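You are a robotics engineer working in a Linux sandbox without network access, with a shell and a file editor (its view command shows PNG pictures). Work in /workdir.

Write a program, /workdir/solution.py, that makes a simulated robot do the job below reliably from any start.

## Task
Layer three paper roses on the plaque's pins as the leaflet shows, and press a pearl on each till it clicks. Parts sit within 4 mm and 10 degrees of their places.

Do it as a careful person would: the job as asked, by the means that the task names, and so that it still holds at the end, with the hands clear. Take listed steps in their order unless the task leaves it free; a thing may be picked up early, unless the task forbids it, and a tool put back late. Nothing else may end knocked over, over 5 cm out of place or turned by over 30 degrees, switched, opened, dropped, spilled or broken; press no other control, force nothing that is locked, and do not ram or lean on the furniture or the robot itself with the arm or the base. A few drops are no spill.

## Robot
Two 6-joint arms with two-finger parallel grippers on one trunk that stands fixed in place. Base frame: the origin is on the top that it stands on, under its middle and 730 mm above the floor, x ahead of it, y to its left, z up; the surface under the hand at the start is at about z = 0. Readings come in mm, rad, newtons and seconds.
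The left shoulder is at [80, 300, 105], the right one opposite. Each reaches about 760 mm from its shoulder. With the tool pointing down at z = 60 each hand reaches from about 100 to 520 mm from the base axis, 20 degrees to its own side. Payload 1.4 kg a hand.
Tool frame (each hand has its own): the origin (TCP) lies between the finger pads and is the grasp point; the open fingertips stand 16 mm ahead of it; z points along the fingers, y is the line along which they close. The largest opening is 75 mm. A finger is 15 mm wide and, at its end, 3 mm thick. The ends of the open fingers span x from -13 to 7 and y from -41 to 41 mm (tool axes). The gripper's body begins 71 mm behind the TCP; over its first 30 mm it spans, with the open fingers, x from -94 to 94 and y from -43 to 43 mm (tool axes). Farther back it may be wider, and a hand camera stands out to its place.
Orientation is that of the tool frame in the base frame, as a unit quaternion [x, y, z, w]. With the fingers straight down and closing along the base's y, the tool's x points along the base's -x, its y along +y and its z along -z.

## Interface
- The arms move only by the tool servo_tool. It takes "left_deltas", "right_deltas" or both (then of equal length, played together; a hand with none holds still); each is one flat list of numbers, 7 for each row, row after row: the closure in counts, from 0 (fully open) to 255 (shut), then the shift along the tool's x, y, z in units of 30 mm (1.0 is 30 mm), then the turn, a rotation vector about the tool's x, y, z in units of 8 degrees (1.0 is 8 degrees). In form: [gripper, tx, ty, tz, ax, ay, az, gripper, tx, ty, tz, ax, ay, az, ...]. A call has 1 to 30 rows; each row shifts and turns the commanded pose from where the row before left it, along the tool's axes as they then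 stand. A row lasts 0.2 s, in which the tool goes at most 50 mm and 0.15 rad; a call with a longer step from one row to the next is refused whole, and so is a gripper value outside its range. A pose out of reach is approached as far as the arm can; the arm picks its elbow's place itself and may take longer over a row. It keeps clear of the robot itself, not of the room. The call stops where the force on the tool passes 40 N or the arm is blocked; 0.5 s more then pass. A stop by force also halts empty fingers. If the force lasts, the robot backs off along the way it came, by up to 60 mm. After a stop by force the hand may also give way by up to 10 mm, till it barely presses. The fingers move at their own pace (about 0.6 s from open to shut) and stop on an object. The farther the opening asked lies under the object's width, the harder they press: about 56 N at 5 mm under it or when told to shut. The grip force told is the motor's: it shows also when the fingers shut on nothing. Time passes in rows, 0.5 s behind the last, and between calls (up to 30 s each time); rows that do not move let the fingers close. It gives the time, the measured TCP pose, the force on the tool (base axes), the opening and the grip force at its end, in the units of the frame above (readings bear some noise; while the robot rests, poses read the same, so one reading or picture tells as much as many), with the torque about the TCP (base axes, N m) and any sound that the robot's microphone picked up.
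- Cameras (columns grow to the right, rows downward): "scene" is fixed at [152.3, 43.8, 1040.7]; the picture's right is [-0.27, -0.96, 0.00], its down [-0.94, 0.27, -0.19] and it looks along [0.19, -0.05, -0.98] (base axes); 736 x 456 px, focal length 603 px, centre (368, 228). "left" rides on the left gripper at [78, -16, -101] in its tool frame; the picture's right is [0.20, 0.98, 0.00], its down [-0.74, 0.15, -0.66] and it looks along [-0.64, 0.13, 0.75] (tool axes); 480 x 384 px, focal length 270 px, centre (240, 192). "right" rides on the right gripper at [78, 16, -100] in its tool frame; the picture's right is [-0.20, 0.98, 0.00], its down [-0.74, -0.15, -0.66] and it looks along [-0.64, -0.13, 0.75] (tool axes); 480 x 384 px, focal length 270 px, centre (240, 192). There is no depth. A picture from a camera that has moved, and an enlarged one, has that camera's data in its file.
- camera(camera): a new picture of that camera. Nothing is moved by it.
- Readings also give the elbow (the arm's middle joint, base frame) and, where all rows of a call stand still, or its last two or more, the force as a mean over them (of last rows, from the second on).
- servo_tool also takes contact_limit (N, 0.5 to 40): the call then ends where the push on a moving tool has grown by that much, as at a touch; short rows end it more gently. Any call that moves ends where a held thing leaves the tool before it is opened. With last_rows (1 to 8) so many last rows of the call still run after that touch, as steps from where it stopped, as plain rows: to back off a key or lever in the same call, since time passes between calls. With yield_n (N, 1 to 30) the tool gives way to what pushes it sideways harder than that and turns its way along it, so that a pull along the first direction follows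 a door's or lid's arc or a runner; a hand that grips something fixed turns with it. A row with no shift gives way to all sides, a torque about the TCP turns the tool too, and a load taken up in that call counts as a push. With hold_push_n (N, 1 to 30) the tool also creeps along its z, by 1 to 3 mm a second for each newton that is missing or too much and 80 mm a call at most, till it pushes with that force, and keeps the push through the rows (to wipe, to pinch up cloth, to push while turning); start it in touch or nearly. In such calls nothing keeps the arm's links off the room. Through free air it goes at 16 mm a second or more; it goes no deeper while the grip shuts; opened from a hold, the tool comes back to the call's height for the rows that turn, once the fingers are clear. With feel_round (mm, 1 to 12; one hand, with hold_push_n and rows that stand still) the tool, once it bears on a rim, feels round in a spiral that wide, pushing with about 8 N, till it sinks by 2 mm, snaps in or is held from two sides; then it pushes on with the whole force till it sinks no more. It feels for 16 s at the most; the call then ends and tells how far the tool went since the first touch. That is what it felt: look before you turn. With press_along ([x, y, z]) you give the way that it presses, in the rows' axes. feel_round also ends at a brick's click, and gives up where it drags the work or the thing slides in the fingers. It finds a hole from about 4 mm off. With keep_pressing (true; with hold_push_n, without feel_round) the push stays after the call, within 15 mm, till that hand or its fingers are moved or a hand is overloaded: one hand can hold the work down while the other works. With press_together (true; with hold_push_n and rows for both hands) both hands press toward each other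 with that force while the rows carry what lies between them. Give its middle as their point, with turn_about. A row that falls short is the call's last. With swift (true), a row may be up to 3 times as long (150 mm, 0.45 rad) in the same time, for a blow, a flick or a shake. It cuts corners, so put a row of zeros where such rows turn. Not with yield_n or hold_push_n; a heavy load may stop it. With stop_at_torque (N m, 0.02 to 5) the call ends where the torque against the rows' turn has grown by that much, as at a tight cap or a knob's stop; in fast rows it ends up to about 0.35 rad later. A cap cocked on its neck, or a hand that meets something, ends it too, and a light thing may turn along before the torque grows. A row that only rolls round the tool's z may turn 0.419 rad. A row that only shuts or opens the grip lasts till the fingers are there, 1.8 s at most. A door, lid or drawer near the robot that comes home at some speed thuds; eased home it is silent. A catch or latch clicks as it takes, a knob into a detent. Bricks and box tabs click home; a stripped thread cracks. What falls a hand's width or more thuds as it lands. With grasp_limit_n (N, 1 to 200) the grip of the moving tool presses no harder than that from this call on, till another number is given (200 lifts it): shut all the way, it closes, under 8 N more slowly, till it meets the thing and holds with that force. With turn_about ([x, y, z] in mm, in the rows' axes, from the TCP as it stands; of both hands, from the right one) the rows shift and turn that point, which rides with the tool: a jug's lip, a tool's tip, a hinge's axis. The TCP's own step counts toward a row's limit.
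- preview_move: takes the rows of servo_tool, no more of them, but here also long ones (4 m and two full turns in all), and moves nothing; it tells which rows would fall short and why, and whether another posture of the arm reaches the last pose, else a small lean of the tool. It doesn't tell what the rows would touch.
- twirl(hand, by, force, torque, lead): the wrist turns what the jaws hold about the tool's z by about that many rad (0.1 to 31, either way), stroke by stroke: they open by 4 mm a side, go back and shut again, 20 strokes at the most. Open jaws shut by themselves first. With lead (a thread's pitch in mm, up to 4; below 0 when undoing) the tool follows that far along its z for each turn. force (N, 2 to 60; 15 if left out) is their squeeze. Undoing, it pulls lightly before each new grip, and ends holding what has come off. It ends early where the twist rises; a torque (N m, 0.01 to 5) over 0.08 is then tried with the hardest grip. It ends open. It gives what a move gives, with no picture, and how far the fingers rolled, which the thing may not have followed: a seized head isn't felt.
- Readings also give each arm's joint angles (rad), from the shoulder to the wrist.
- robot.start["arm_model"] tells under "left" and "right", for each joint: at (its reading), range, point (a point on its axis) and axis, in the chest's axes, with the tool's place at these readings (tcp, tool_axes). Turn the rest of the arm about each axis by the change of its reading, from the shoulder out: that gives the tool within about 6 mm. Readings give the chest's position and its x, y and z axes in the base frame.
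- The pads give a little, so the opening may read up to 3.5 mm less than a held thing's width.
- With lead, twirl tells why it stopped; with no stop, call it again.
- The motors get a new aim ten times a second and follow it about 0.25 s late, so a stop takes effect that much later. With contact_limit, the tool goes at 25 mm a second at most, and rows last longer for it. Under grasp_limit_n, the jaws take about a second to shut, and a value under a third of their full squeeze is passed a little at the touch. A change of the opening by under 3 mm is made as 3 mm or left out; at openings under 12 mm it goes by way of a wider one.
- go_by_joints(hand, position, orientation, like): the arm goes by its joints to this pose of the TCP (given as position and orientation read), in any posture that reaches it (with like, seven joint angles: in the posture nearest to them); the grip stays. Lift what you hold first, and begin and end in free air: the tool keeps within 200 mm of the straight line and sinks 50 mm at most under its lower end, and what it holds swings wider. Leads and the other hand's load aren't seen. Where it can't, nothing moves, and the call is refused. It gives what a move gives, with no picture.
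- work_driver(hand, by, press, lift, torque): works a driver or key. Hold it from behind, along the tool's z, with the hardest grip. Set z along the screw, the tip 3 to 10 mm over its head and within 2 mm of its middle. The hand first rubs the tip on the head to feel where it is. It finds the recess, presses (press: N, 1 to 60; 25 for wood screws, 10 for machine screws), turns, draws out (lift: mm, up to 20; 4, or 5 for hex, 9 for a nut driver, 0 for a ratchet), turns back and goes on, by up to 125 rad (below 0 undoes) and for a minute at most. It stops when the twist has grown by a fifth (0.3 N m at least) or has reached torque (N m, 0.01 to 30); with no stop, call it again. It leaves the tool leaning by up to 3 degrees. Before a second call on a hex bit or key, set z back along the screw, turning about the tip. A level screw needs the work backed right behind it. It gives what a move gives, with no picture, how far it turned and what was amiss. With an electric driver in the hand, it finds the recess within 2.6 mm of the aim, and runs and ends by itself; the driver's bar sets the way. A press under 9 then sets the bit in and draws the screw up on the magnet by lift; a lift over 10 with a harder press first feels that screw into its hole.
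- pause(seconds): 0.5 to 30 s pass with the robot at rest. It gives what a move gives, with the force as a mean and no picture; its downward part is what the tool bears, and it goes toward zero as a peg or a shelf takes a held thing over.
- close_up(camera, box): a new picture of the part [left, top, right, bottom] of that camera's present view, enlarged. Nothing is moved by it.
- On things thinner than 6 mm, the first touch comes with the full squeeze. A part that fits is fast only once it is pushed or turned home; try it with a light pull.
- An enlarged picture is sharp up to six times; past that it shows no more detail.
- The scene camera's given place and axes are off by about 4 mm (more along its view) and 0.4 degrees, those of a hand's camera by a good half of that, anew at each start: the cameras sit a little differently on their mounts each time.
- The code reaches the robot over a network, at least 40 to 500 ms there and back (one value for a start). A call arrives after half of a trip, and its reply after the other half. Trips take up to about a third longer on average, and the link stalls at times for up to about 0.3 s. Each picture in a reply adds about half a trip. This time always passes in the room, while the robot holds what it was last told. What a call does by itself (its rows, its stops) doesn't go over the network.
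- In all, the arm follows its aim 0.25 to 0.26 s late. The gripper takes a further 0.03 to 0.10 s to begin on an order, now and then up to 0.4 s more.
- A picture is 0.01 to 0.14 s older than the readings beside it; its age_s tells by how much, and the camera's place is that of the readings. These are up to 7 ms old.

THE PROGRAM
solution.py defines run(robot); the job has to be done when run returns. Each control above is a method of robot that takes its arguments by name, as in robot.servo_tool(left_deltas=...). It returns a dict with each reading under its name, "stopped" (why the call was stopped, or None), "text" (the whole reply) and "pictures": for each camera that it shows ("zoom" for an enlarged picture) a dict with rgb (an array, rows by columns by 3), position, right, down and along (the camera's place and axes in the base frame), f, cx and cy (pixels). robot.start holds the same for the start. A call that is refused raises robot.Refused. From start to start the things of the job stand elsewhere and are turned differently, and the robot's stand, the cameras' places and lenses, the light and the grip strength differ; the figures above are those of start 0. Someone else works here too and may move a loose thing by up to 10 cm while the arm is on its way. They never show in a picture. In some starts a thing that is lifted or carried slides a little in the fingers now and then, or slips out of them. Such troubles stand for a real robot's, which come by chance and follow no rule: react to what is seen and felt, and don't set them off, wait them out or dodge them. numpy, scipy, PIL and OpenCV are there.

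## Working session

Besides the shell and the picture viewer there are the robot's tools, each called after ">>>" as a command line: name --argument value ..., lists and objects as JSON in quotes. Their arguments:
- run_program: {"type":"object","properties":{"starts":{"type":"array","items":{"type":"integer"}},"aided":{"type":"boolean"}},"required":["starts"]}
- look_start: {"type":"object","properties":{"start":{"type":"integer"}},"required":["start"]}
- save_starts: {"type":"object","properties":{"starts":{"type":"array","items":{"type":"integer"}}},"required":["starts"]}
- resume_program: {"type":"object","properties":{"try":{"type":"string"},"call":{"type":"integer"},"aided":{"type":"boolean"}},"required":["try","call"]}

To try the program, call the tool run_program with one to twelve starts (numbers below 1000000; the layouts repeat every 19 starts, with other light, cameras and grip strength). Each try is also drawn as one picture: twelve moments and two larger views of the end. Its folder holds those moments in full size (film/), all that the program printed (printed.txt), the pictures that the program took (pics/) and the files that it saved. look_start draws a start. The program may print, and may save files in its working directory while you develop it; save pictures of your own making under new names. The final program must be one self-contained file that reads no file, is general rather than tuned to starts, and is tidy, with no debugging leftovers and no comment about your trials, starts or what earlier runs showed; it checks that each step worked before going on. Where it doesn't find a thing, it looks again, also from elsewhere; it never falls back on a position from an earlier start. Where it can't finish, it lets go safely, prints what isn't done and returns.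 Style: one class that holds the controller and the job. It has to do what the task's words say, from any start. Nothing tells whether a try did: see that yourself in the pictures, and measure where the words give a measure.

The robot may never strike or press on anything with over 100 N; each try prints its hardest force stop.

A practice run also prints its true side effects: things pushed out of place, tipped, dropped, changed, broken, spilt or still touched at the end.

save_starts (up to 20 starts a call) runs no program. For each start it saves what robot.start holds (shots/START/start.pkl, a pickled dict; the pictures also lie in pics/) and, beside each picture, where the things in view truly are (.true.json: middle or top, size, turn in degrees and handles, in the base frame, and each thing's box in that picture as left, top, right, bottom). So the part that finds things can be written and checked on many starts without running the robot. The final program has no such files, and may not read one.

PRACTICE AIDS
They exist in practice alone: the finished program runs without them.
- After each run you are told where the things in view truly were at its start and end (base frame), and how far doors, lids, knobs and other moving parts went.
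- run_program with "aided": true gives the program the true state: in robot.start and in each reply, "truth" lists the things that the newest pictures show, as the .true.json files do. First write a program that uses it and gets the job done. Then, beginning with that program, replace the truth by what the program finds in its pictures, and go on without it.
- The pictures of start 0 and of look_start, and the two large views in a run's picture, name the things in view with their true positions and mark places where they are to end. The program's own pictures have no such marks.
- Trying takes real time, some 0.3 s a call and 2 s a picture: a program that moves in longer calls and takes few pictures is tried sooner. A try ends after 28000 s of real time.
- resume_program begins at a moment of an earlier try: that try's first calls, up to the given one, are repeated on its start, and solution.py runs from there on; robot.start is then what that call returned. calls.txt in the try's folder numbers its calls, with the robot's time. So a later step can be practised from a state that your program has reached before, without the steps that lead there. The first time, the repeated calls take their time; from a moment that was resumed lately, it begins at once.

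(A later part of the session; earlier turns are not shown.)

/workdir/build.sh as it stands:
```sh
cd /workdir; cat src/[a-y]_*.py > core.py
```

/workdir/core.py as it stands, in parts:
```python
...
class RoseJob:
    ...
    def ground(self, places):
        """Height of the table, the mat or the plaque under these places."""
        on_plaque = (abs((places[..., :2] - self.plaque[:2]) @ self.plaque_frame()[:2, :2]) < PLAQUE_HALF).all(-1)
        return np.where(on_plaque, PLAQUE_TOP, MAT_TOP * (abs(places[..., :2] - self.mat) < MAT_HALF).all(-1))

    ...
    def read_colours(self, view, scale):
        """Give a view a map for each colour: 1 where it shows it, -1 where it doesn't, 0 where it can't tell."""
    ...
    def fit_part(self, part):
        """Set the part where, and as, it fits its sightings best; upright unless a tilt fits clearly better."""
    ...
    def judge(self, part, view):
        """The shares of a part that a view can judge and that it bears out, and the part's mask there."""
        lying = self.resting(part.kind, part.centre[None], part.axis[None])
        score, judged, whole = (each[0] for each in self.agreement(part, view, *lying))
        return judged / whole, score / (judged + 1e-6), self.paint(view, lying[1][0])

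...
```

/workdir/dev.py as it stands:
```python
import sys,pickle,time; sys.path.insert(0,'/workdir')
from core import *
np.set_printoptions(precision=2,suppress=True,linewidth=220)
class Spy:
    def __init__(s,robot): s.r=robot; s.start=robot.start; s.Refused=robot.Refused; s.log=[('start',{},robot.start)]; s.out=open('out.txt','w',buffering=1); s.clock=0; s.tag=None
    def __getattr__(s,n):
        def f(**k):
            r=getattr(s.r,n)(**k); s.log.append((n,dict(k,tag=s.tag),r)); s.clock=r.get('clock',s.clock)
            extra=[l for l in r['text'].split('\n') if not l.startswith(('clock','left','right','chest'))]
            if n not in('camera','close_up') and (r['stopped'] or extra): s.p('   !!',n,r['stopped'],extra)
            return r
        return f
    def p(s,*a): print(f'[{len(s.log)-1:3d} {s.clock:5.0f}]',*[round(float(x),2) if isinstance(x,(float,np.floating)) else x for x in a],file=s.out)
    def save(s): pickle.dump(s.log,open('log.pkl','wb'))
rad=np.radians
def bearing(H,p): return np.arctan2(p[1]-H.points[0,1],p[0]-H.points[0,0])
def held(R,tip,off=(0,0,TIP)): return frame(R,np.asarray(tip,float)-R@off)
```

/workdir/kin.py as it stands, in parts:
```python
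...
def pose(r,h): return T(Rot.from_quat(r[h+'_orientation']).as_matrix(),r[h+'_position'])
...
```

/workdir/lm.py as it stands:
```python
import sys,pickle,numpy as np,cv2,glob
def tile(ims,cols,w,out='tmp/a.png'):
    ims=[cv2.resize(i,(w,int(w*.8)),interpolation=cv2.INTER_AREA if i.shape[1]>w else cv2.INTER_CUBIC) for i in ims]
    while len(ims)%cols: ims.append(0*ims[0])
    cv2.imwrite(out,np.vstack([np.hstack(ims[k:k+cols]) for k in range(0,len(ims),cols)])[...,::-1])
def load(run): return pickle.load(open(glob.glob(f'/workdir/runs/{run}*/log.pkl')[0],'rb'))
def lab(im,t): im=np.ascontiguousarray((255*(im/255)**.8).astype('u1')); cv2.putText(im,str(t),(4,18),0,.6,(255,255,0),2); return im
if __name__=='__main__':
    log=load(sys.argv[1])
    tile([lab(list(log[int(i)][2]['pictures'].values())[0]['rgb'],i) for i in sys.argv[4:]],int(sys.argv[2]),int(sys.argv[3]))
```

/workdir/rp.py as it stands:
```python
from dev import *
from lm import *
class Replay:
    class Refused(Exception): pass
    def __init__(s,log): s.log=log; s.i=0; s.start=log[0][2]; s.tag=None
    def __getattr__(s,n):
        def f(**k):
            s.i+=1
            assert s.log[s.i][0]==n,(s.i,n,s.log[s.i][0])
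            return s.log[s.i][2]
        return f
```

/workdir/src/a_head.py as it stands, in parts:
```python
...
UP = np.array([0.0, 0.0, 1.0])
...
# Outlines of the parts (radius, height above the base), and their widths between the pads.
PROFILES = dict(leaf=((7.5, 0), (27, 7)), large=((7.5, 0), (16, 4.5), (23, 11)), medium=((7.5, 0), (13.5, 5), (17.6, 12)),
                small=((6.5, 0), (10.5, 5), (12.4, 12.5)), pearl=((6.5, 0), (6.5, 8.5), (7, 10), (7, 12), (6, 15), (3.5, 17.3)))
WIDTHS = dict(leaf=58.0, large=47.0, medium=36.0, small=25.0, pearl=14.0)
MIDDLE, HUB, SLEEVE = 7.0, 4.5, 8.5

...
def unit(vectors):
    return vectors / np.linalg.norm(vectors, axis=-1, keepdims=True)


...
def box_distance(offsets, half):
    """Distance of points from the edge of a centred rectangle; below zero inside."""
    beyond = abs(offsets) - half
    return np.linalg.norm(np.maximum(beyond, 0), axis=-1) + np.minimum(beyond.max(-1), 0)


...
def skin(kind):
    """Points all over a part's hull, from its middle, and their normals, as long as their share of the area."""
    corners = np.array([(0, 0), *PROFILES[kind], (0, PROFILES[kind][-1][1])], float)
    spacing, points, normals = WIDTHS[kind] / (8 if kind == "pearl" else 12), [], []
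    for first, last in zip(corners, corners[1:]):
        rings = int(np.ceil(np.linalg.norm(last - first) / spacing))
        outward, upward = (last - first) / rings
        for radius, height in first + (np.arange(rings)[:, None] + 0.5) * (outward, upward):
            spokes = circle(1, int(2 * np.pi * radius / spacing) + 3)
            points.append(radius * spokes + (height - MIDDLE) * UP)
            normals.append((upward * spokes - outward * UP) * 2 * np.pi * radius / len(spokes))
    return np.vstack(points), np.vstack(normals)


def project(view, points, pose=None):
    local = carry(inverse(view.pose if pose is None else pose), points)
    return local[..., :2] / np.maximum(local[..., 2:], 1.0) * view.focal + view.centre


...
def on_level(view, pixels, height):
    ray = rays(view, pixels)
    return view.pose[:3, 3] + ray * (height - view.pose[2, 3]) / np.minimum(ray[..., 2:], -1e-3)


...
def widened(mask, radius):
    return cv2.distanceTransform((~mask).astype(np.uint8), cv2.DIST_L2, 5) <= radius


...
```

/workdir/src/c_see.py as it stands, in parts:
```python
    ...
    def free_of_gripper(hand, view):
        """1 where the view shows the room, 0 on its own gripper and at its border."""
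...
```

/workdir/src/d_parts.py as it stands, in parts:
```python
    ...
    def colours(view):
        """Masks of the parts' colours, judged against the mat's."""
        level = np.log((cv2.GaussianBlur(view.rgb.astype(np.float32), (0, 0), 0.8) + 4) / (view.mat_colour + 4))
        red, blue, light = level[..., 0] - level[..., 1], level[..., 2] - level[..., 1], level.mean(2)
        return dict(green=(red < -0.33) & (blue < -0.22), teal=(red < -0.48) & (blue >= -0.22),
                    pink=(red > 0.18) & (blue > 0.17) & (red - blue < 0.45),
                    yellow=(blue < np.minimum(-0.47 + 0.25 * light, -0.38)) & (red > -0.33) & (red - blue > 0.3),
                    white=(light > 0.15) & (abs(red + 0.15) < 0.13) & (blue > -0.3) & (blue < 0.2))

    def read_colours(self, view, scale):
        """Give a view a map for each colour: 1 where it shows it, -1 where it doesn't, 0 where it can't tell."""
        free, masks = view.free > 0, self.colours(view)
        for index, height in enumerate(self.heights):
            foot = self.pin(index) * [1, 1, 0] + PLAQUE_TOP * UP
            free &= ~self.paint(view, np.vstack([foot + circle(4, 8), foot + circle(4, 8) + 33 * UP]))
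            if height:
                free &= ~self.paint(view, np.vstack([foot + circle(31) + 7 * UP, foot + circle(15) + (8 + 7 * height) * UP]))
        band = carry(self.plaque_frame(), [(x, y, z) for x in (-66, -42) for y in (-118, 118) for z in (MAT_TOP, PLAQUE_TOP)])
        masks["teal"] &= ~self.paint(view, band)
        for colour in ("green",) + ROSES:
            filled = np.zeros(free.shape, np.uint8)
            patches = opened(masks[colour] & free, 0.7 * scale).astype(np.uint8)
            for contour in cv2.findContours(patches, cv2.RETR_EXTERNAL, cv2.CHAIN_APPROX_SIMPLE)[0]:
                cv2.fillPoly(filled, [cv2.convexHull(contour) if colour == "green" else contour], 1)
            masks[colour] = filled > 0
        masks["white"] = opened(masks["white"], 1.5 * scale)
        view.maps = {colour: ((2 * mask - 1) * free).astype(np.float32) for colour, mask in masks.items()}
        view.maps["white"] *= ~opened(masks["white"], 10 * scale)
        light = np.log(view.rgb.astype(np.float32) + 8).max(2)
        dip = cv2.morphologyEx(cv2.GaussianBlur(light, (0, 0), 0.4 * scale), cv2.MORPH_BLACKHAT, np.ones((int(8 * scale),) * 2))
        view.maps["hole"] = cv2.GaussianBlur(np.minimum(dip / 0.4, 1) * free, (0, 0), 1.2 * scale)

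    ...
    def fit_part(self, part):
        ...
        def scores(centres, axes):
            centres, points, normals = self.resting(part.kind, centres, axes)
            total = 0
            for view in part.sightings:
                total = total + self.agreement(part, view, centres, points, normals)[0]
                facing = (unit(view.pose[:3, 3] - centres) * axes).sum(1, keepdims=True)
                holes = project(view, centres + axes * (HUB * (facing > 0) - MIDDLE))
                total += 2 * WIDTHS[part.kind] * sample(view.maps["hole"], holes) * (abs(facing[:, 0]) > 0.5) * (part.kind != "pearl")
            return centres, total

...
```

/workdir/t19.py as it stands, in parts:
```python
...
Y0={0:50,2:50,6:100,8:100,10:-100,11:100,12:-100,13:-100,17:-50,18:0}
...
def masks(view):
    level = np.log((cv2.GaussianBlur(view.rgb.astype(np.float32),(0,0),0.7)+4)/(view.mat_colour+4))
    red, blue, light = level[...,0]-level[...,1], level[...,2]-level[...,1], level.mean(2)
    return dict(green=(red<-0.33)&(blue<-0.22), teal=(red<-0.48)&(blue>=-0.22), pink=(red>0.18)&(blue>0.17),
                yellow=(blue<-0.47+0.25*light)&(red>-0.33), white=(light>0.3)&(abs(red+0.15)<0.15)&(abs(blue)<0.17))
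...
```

View /workdir/tmp/a.png

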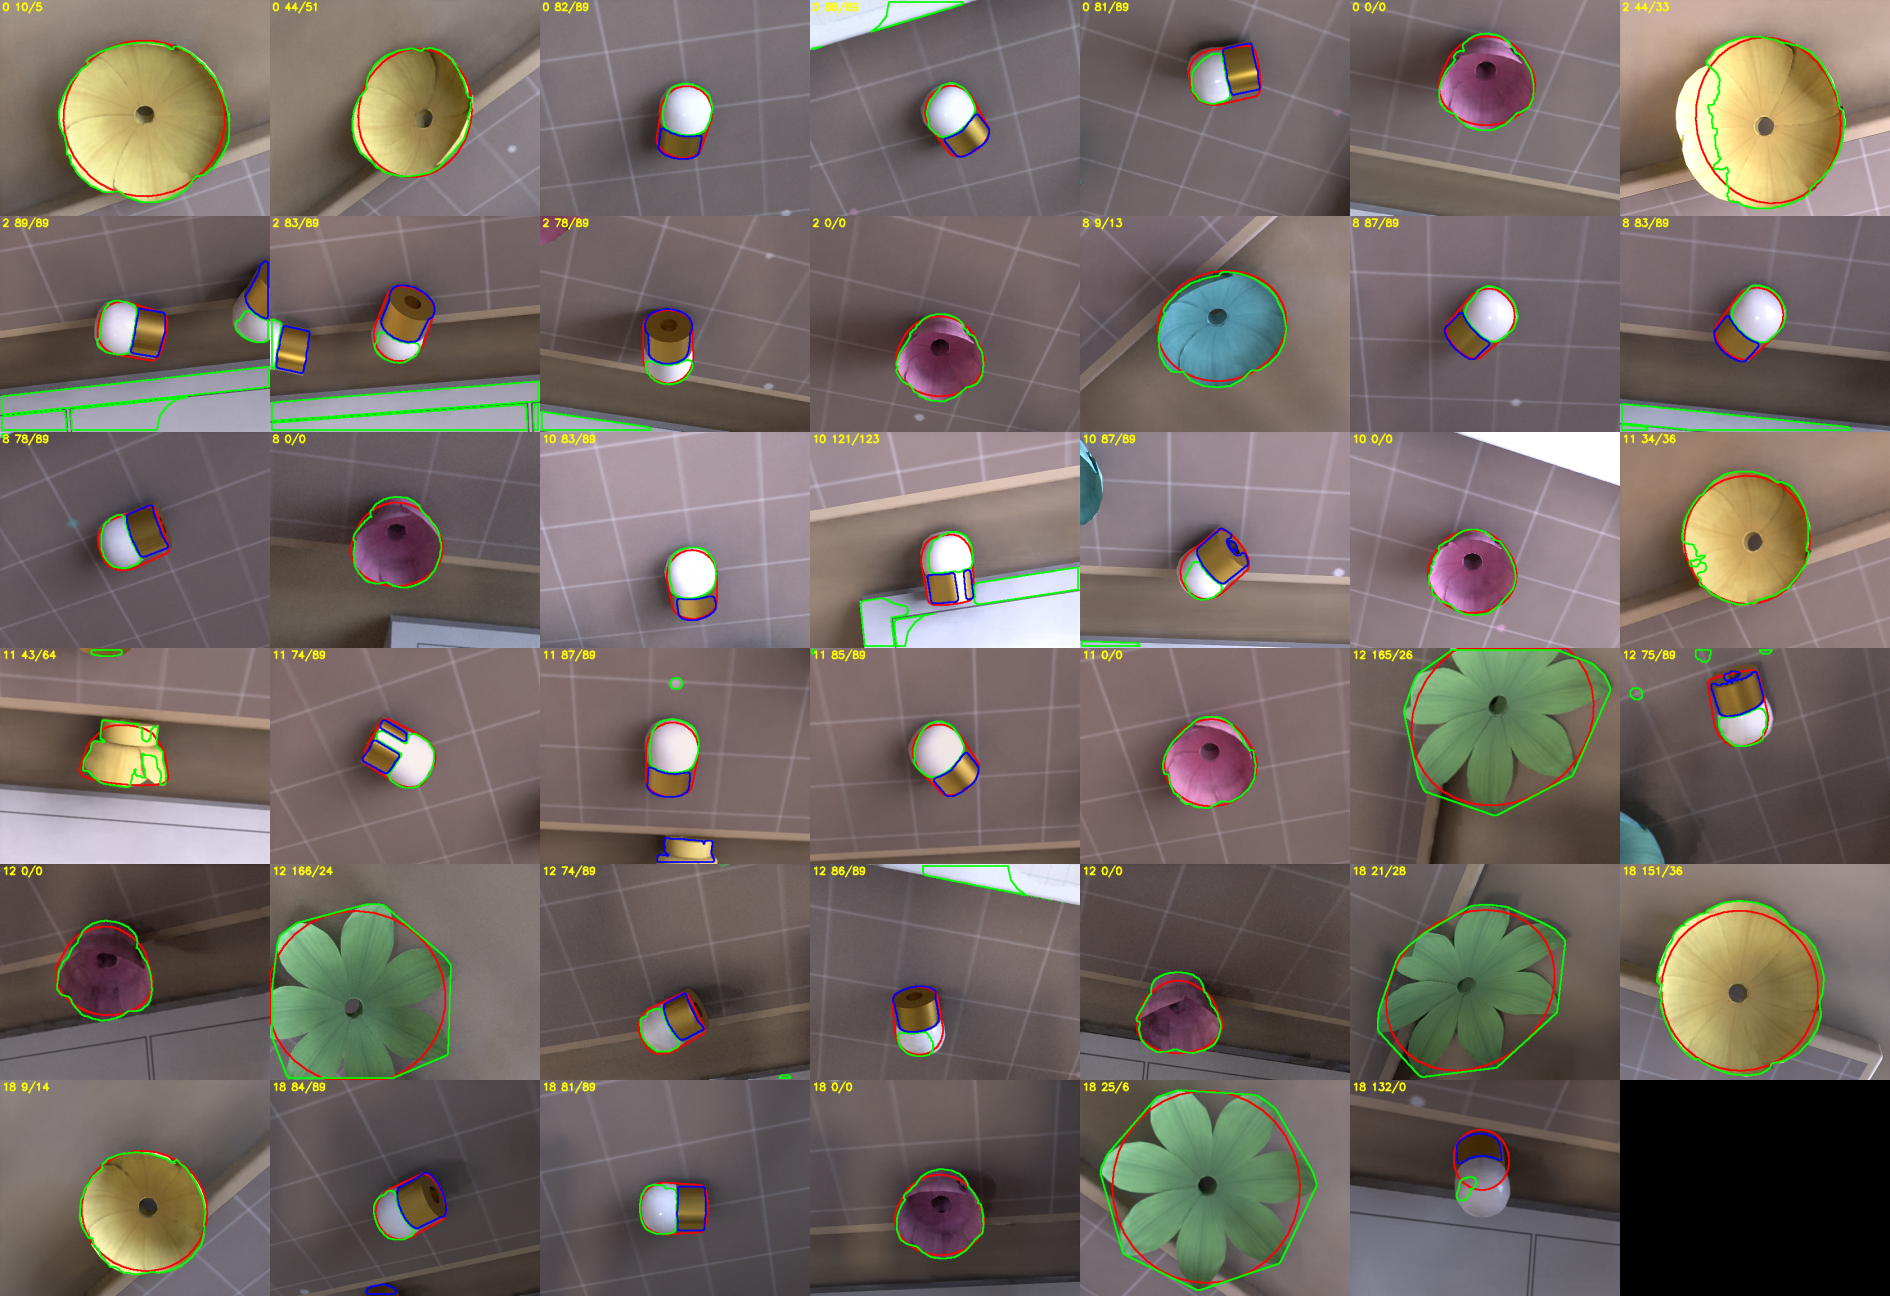

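```bash
cd /workdir && cat > t23.py <<'E'
from rp import *
from t19 import Y0
D=pickle.load(open('tmp/V12b.pkl','rb'))
for st in D:
    V,T,H,sc=D[st]; J=RoseJob(None); J.hands=H; J.mat=np.array([280 if st==6 else 380,Y0[st]],float); J.plaque=np.r_[J.mat-[50,0],0]
    for v in V:
        if hasattr(v,'zoom') and 'pearl' in v.tag[1]:
            z=v.zoom; _,name,c,tilt=v.tag; c=np.array(c); h=H[v.side]; h.opening=75
            z.scale=z.focal/np.linalg.norm(c-z.pose[:3,3]); z.free=J.free_of_gripper(h,z)
            k=v.focal/z.focal; l,t=(v.centre+.5-(z.centre+.5)*k).round().astype(int); r,b=l+int(480*k),t+int(384*k)
            gain=np.median(z.rgb,(0,1))/np.median(v.rgb[t:b,l:r],(0,1)); z.mat_colour=v.mat_colour*gain
            J.read_colours(z,z.scale); p=Record(kind='pearl',colour='white',centre=c+[0.,0,0],axis=UP,sightings=[z]); J.fit_part(p)
            if tilt==0: p.centre=c-[0,0,2.]; p.axis=UP
            m=J.judge(p,z)[2]; dome=~widened(~m,8)&~widened(z.maps['yellow']>0,6)
            pix=np.dstack(np.mgrid[:384,:480][::-1]); g=on_level(z,pix,9); mat=(box_distance(g[...,:2]-J.mat,MAT_HALF)<-8)&~widened(m,6)&(J.ground(g)==9)
            L=np.log((cv2.GaussianBlur(z.rgb.astype('f4'),(0,0),1.5)+4)/(z.mat_colour+4)); F=np.dstack([L[...,0]-L[...,1],L[...,2]-L[...,1],L.mean(2),L[...,2]-L[...,0]])
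            q=lambda M,qs:' | '.join(' '.join(f'{x:5.2f}' for x in np.quantile(F[M][:,i],qs)) for i in (0,3,2))
            print(f'{st:2d} dome',q(dome,[.1,.9]),'  mat',q(mat,[.05,.5,.95]) if mat.any() else '')
E
python t23.py
```

```text
 0 dome -0.16 -0.12 |  0.12  0.24 |  0.51  1.05   mat -0.06 -0.03 -0.01 |  0.01  0.04  0.10 | -0.16  0.09  0.23
 0 dome -0.14 -0.12 |  0.10  0.23 |  0.56  1.03   mat -0.05 -0.01  0.01 | -0.01  0.03  0.11 | -0.21  0.02  0.25
 0 dome -0.15 -0.09 |  0.11  0.26 |  0.34  0.95   mat -0.05 -0.02  0.03 | -0.07  0.03  0.09 | -0.40 -0.02  0.15
 2 dome -0.14 -0.12 |  0.21  0.29 |  0.66  0.99   mat -0.04 -0.00  0.02 | -0.02  0.03  0.09 | -0.45 -0.08  0.09
 2 dome -0.18 -0.09 |  0.14  0.30 |  0.37  0.90   mat -0.07 -0.03 -0.00 |  0.01  0.06  0.13 | -0.27 -0.07  0.12
 2 dome -0.14 -0.06 |  0.10  0.25 |  0.38  1.02   mat -0.03  0.00  0.07 | -0.11  0.03  0.08 | -0.52 -0.04  0.11
 6 dome -0.15 -0.11 |  0.18  0.27 |  0.54  1.06   mat -0.06 -0.01  0.05 | -0.09  0.04  0.11 | -0.37  0.01  0.16
 6 dome -0.14 -0.09 |  0.10  0.23 |  0.52  1.10   mat -0.04 -0.00  0.04 | -0.08 -0.00  0.06 | -0.35 -0.02  0.11Traceback (most recent call last):
  File "/workdir/t23.py", line 18, in <module>
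    print(f'{st:2d} dome',q(dome,[.1,.9]),'  mat',q(mat,[.05,.5,.95]) if mat.any() else '')
                          ~^^^^^^^^^^^^^^
  File "/workdir/t23.py", line 17, in <lambda>
    q=lambda M,qs:' | '.join(' '.join(f'{x:5.2f}' for x in np.quantile(F[M][:,i],qs)) for i in (0,3,2))
                  ~~~~~~~~~~^^^^^^^^^^^^^^^^^^^^^^^^^^^^^^^^^^^^^^^^^^^^^^^^^^^^^^^^^^^^^^^^^^^^^^^^^^^
  File "/workdir/t23.py", line 17, in <genexpr>
    q=lambda M,qs:' | '.join(' '.join(f'{x:5.2f}' for x in np.quantile(F[M][:,i],qs)) for i in (0,3,2))
                                                           ~~~~~~~~~~~^^^^^^^^^^^^^^
    return _quantile_unchecked(
        a, q, axis, out, overwrite_input, method, keepdims, weights)
    return _ureduce(a,
                    func=_quantile_ureduce_func,
    ...<5 lines>...
                    overwrite_input=overwrite_input,
                    method=method)
    r = func(a, **kwargs)
    result = _quantile(arr,
                       quantiles=q,
    ...<2 lines>...
                       out=out,
                       weights=wgt)
    slices_having_nans = np.isnan(arr[-1, ...])
                                  ~~~^^^^^^^^^
IndexError: index -1 is out of bounds for axis 0 with size 0
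```

```bash
cd /workdir && python - <<'E'
s=open('src/a_head.py').read()
old=s[s.index("    spacing, points, normals = WIDTHS"):s.index("def project(view")]
new='''    spacing, points, normals = 0.9 + WIDTHS[kind] / 25, [], []
    for first, last in zip(corners, corners[1:]):
        outward, upward = last - first
        area = np.pi * (first[0] + last[0]) * np.hypot(outward, upward)
        index = np.arange(int(area / spacing ** 2) + 1) + 0.5
        share = index / len(index)
        if outward:
            share = (np.sqrt(first[0] ** 2 + share * (last[0] ** 2 - first[0] ** 2)) - first[0]) / outward
        spokes = np.c_[np.cos(2.4 * index), np.sin(2.4 * index), 0 * index]
        points.append((first[0] + share * outward)[:, None] * spokes + np.outer(first[1] + share * upward - MIDDLE, UP))
        normals.append(unit(upward * spokes - outward * UP) * area / len(index))
    return np.vstack(points), np.vstack(normals)


'''
s=s.replace(old,new)
old=s[s.index("PROFILES = "):s.index("WIDTHS = ")]
new='''PROFILES = dict(leaf=((7.5, 0), (29.5, 8)), large=((7.5, 0), (17, 5), (24, 11.5)), medium=((7.5, 0), (14, 6), (18.2, 12.5)),
                small=((7.3, 0), (11, 7), (12.4, 13)), pearl=((6.2, 0), (6.2, 8), (6.9, 10), (6.9, 12), (6, 15), (3.5, 17.3)))
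'''
s=s.replace(old,new).replace("7.0, 4.5, 8.5","7.0, 4.5, 8.0")
open('src/a_head.py','w').write(s)
s=open('src/d_parts.py').read()
s=s.replace("white=(light > 0.15) & (abs(red + 0.15) < 0.13) & (blue > -0.3) & (blue < 0.2))","white=(blue - red + 0.25 * light > 0.17) & (abs(red + 0.12) < 0.16) & (light > -0.1))")
s=s.replace('''        view.maps["white"] *=''','''        view.maps["yellow"] *= masks["yellow"] | (view.rgb[..., 0] < 248) | (view.rgb[..., 1] < 225)
        view.maps["white"] *=''')
s=s.replace('''            total = 0
''','''            total = -WIDTHS[part.kind] * 2.0 * (axes[:, 2] < -0.3) * (part.kind != "pearl")
''')
open('src/d_parts.py','w').write(s)
E
sh build.sh; python t22.py 0 2 8 10 11 12 18 | grep -v "pearl.*/89"
```

```text
0 large yellow tilt 0/5 az 0 [-0.8  0.3  1. ] True [0.99 0.88 0.  ] gain 1.09 0.2s
0 medium yellow tilt 53/51 az -172 [ 0.3  0.3 -0.3] True [0.99 0.95 0.  ] gain 1.06 0.2s
0 small pink tilt 0/0 az 0 [-0.1 -0.1  0. ] True [0.99 0.88 0.  ] gain 1.04 0.2s
2 large yellow tilt 39/33 az -153 [0.2 0.6 1.7] True [0.83 0.91 0.  ] gain 1.16 0.3s
2 small pink tilt 0/0 az 0 [0.  0.1 0. ] True [0.99 0.89 0.  ] gain 0.91 0.2s
8 medium teal tilt 20/13 az 91 [-0.2  0.8  0. ] True [1.   0.94 0.01] gain 1.02 0.2s
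8 small pink tilt 8/0 az -7 [-0.7 -0.3  0.9] True [0.99 0.93 0.  ] gain 0.97 0.2s
10 pearl white tilt 126/123 az 179 [ 0.1  0.7 -0.7] True [0.9 0.8 0. ] gain 1.11 0.2s
10 small pink tilt 0/0 az 0 [0.2 0.1 0. ] True [0.99 0.86 0.  ] gain 1.20 0.2s
11 medium yellow tilt 45/36 az -175 [ 0.7  0.6 -0.4] True [0.98 0.88 0.  ] gain 1.02 0.2s
11 small yellow tilt 45/64 az -1 [ 1.4 -0.2 -0. ] True [0.87 0.75 0.  ] gain 1.02 0.2s
11 small pink tilt 0/0 az 0 [ 0.  -0.7  0. ] True [1.   0.88 0.  ] gain 0.99 0.2s
12 leaf green tilt 26/26 az 89 [0.1 1.4 0.7] True [0.83 0.87 0.03] gain 1.13 0.2s
12 small pink tilt 0/0 az 0 [ 0.8 -0.3  0. ] True [1.   0.88 0.  ] gain 1.00 0.2s
12 leaf green tilt 22/24 az 161 [ 0.5  0.8 -0.6] True [0.85 0.89 0.01] gain 1.03 0.2s
12 small pink tilt 0/0 az 0 [0.7 0.7 0. ] True [1.   0.89 0.  ] gain 1.19 0.2s
18 leaf green tilt 24/28 az 84 [ 2.4  2.  -1.1] True [0.99 0.87 0.  ] gain 0.98 0.2s
18 large yellow tilt 161/36 az -0 [ 0.8  1.3 -0. ] True [0.99 0.98 0.  ] gain 1.04 0.2s
18 medium yellow tilt 20/14 az -156 [-0.7  0.6  0.5] True [0.99 0.87 0.  ] gain 0.97 0.2s
18 small pink tilt 0/0 az 0 [0.7 0.4 0. ] True [0.99 0.9  0.  ] gain 1.14 0.2s
18 leaf green tilt 10/6 az 137 [-0.4  1.2  1. ] True [1.   0.86 0.01] gain 1.13 0.2s
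18 pearl white tilt 0/0 az 0 [ 0.2 -0.2  0. ] True [0.99 0.84 0.  ] gain 1.00 0.2s
```

```bash
cd /workdir && ls runs/011_start14 runs/011_start14/film | head -30; cat runs/011_start14/solution.py 2>/dev/null | head -80; sed -n 1,45p runs/011_start14/out.txt | cut -c1-170
```

```text
runs/011_start14:
calls.txt
film
film.png
log.pkl
out.txt
pics
printed.txt
solution.py

runs/011_start14/film:
00_0s.png
01_13s.png
02_25s.png
03_41s.png
04_54s.png
05_65s.png
06_76s.png
07_91s.png
08_101s.png
09_122s.png
10_135s.png
11_145s.png
import sys; sys.path.insert(0,'/workdir')
from dev import *
def run(robot):
    S=Spy(robot); J=RoseJob(S); p=S.p
    try: body(S,J,p)
    finally: S.save()
def body(S,J,p):
    H=J.hands['right']; J.fit_mount(H,[J.view_of(S.start['pictures']['right'])])
    V=[J.look(H)]
    for ps,th,P in ((20,0,(380,-200,110)),(60,20,(340,-120,110)),(-20,15,(400,-200,80)),(35,0,(342,-72,90))):
        J.go(H,[held(attitude(rad(ps),rad(th)),P)]); v=J.look(H); V.append(v); p('at',carry(J.tool(H),[0,0,TIP])-P,len(v.on_grid))
    J.plaque=J.find_plaque(V); p(J.plaque); ok=J.track_plaque(v); p(ok,v.plaque_fit,J.plaque); O=np.r_[np.round((J.plaque[:2]-[330,0])/10)*10,0]
    def fine(pt_tool,target,tol=.4,n=8,look=False):
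        for i in range(n):
            if look: v=J.look(H); ok=J.track_plaque(v)
            P=carry(J.tool(H),pt_tool); e=target()-P
            p('  fine',e,(ok,v.plaque_fit,len(v.on_grid),J.plaque) if look else '',np.round(H.friction[:,[1,3,4]]*1000).ravel())
            if np.hypot(*e[:2])<tol and abs(e[2])<1: break
            J.shift(H,P,e)
    for name,P,D,pin,off in (('leaf',(455,-190),58,2,(0,0)),('large',(343,-278),47,2,(1.2,0)),('medium',(269,-215),36,2,(0,2.0)),('small',(377,-220),25,2,(0,0))):
        P=np.r_[P,9.]+O; R=attitude(bearing(H,P)+rad(10),0); p(name)
        J.set_grip(H,min(75,D+16),grasp_limit_n=4)
        J.go(H,[held(R,P+[0,0,70]),held(R,P+[0,0,25])]); v=J.look(H); z=J.enlarge(H,v,P+[0,0,8],D/2+6)
        u,q=J.find_ring(z,P+[0,0,4.5],UP,2.55,4); P=on_level(z,u,13.5)-[0,0,4.5]; p('hole',P-O,q)
        J.go(H,[held(R,P+[0,0,5])],10); v=J.look(H)
        fine([0,0,TIP],lambda:P+[0,0,4],.8,4)
        r=J.set_grip(H,0,rows=8,grasp_limit_n=4); p('closed',H.opening,r['right_grip_force'])
        v=J.look(H); z=J.enlarge(H,v,P+[0,0,8],D/2+6); u,q=J.find_ring(z,P+[0,0,4.5],UP,2.55,4); X=on_level(z,u,13.5); hole=carry(inverse(J.tool(H)),X); p('hole in tool',hole,q,X-O)
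        tgt=lambda h:J.pin(pin)+[*off,4.5+h]
        R2=attitude(bearing(H,J.pin(pin)),0)
        J.go(H,[held(R,P+[0,0,70]),held(R2,tgt(20),hole),held(R2,tgt(6),hole)]); p('opening',H.opening)
        v=J.look(H); X=carry(J.tool(H),hole); z=J.enlarge(H,v,X,D/2+6); u,q=J.find_ring(z,X,UP,2.55,4); p('hole shift px',u-project(z,X),q,z.focal)
        fine(hole,lambda:tgt(2),.35,8,True)
        for k in range(4):
            X=carry(J.tool(H),hole); J.shift(H,X,np.r_[tgt(0)[:2]-X[:2],-3.]); p('  down',carry(J.tool(H),hole)-tgt(0),S.log[-1][2]['right_contact_force'])
        v=J.look(H); J.track_plaque(v); X=carry(J.tool(H),hole); z=J.enlarge(H,v,X,D/2+6); u,q=J.find_ring(z,X,UP,2.55,4); p('in: ',X-tgt(0),'hole shift px',u-project(z,X),q,J.plaque)
        J.set_grip(H,min(75,D+8),rows=3); v=J.look(H); z=J.enlarge(H,v,J.pin(pin)-[0,0,15],35)
        J.go(H,[held(R2,tgt(30),hole)]); v=J.look(H); J.track_plaque(v); z=J.enlarge(H,v,J.pin(pin)-[0,0,15],35); p('plaque',J.plaque)
[  3     2] at [-0.1  -1.12 -2.14] 318
[  5     5] at [-0.28 -0.78 -0.68] 258
[  7    10] at [-0.75  2.28 -0.42] 235
[  9    13] at [ 1.19 -1.14  0.53] 230
[  9    13] [340. -10.   0.]
[  9    13] True ([53, 50], 164) [340.75  -9.73  -0.  ]
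[  9    13] leaf
[ 13    18] hole [ 455.24 -189.87    9.  ] 3.87
[ 15    20]   fine [ 1.48 -0.93 -0.25]  [-22. -15. -13.  13.  13.  16.]
[ 16    21]   fine [-0.45 -0.21 -0.22]  [-22. -15. -13.  13.  13.  13.]
[ 17    25] closed 57.2 7.0
[ 19    25] hole in tool [ 1.39 -0.14 15.27] 3.39 [ 456.72 -190.86   13.5 ]
[ 20    29] opening 57.2
[ 22    29] hole shift px [-0.91 -0.01] 2.63 771.8
[ 23    29]   fine [-0.83  0.96  0.92] (True, ([34, 44], 116), 219, array([340.34,  -9.99,   0.  ])) [-30. -12.  -7.  13.  13.  13.]
[ 25    30]   fine [-0.78  0.88  0.72] (True, ([34, 48], 117), 189, array([340.45, -10.33,   0.  ])) [-33. -12. -14.  13.  13.  13.]
[ 27    32]   fine [ 0.42 -0.57  0.68] (True, ([36, 49], 121), 214, array([340.51,  -9.87,   0.  ])) [-33. -12.  -9.  13.  13.  13.]
[ 29    33]   fine [ 0.36 -0.55  0.65] (True, ([36, 49], 120), 221, array([340.48,  -9.84,   0.  ])) [-33. -12.  -9.  13.  13.  13.]
[ 31    34]   fine [ 0.27 -0.58  0.57] (True, ([37, 47], 121), 221, array([340.39, -10.08,   0.  ])) [-33. -12.  -9.  13.  13.  16.]
[ 33    35]   fine [-0.31  0.08  0.56] (True, ([35, 49], 120), 225, array([340.48,  -9.89,   0.  ])) [-33. -12.  -9.  13.  13.  15.]
[ 34    36]   down [-0.19  0.61  1.1 ] [0.3, 0.5, 2.8]
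[ 35    37]   down [-0.22 -0.21 -1.38] [-4.5, -3.0, -0.8]
[ 36    38]   down [ 0.39  0.5  -4.  ] [-4.8, -4.0, -0.7]
[ 37    39]   down [-0.03  0.55 -5.38] [-4.5, -3.6, 0.7]
[ 39    39] in:  [ 0.2  -0.19 -6.12] hole shift px [-1.02  0.38] 3.17 [340.48  -9.83   0.  ]
[ 45    43] plaque [340.13  -9.83  -0.01]
[ 45    43] large
[ 49    48] hole [ 342.9 -278.     9. ] 3.81
[ 51    50]   fine [-2.73 -0.6  -1.05]  [-21. -16.  -8.  14.  21.   5.]
[ 52    51]   fine [-0.21 -0.73 -0.2 ]  [-21. -16.  -8.  16.  20.   6.]
[ 53    54] closed 46.1 7.0
[ 55    54] hole in tool [-0.27 -0.31 15.71] 3.02 [ 343.56 -277.77   13.5 ]
[ 56    59] opening 46.1
[ 58    59] hole shift px [ 0.06 -0.84] 2.42 926.1
[ 59    59]   fine [ 1.66 -0.52 -4.25] (True, ([39, 58], 126), 222, array([340.37,  -9.98,  -0.  ])) [-21. -16.  -4.  21.  20.   6.]
[ 61    60]   fine [2.06 0.06 2.75] (True, ([38, 51], 121), 221, array([340.49,  -9.91,  -0.  ])) [-21. -18.  -4.  13.  20.  11.]
[ 63    62]   fine [0.75 0.17 2.76] (True, ([36, 53], 118), 232, array([340.44,  -9.89,   0.  ])) [-27. -18.  -4.  13.  20.  15.]
[ 65    63]   fine [-1.37  0.04  1.62] (True, ([33, 51], 115), 215, array([340.47,  -9.88,  -0.  ])) [-30. -12.  -4.  13.  20.  10.]
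[ 67    64]   fine [-1.61 -0.2  -0.54] (True, ([33, 53], 116), 221, array([340.49,  -9.91,  -0.  ])) [-29. -12.  -6.  13.  19.  10.]
[ 69    66]   fine [-0.69  0.52 -0.83] (True, ([34, 51], 117), 228, array([340.47,  -9.89,  -0.  ])) [-29. -12. -11.  13.  18.  10.]
[ 71    67]   fine [-0.24 -0.08 -0.74] (True, ([36, 53], 122), 221, array([340.49,  -9.88,  -0.  ])) [-29. -12. -12.  15.  18.  10.]
[ 72    68]   down [ 0.65 -0.25  2.56] [-3.9, -2.1, 0.4]
[ 73    69]   down [-0.16 -0.01  0.13] [-5.6, -2.3, -1.0]
[ 74    70]   down [ 0.22  0.15 -1.71] [-3.9, -1.7, 1.1]
[ 75    71]   down [-0.23 -0.28 -6.63] [-4.6, -3.5, 0.4]
```

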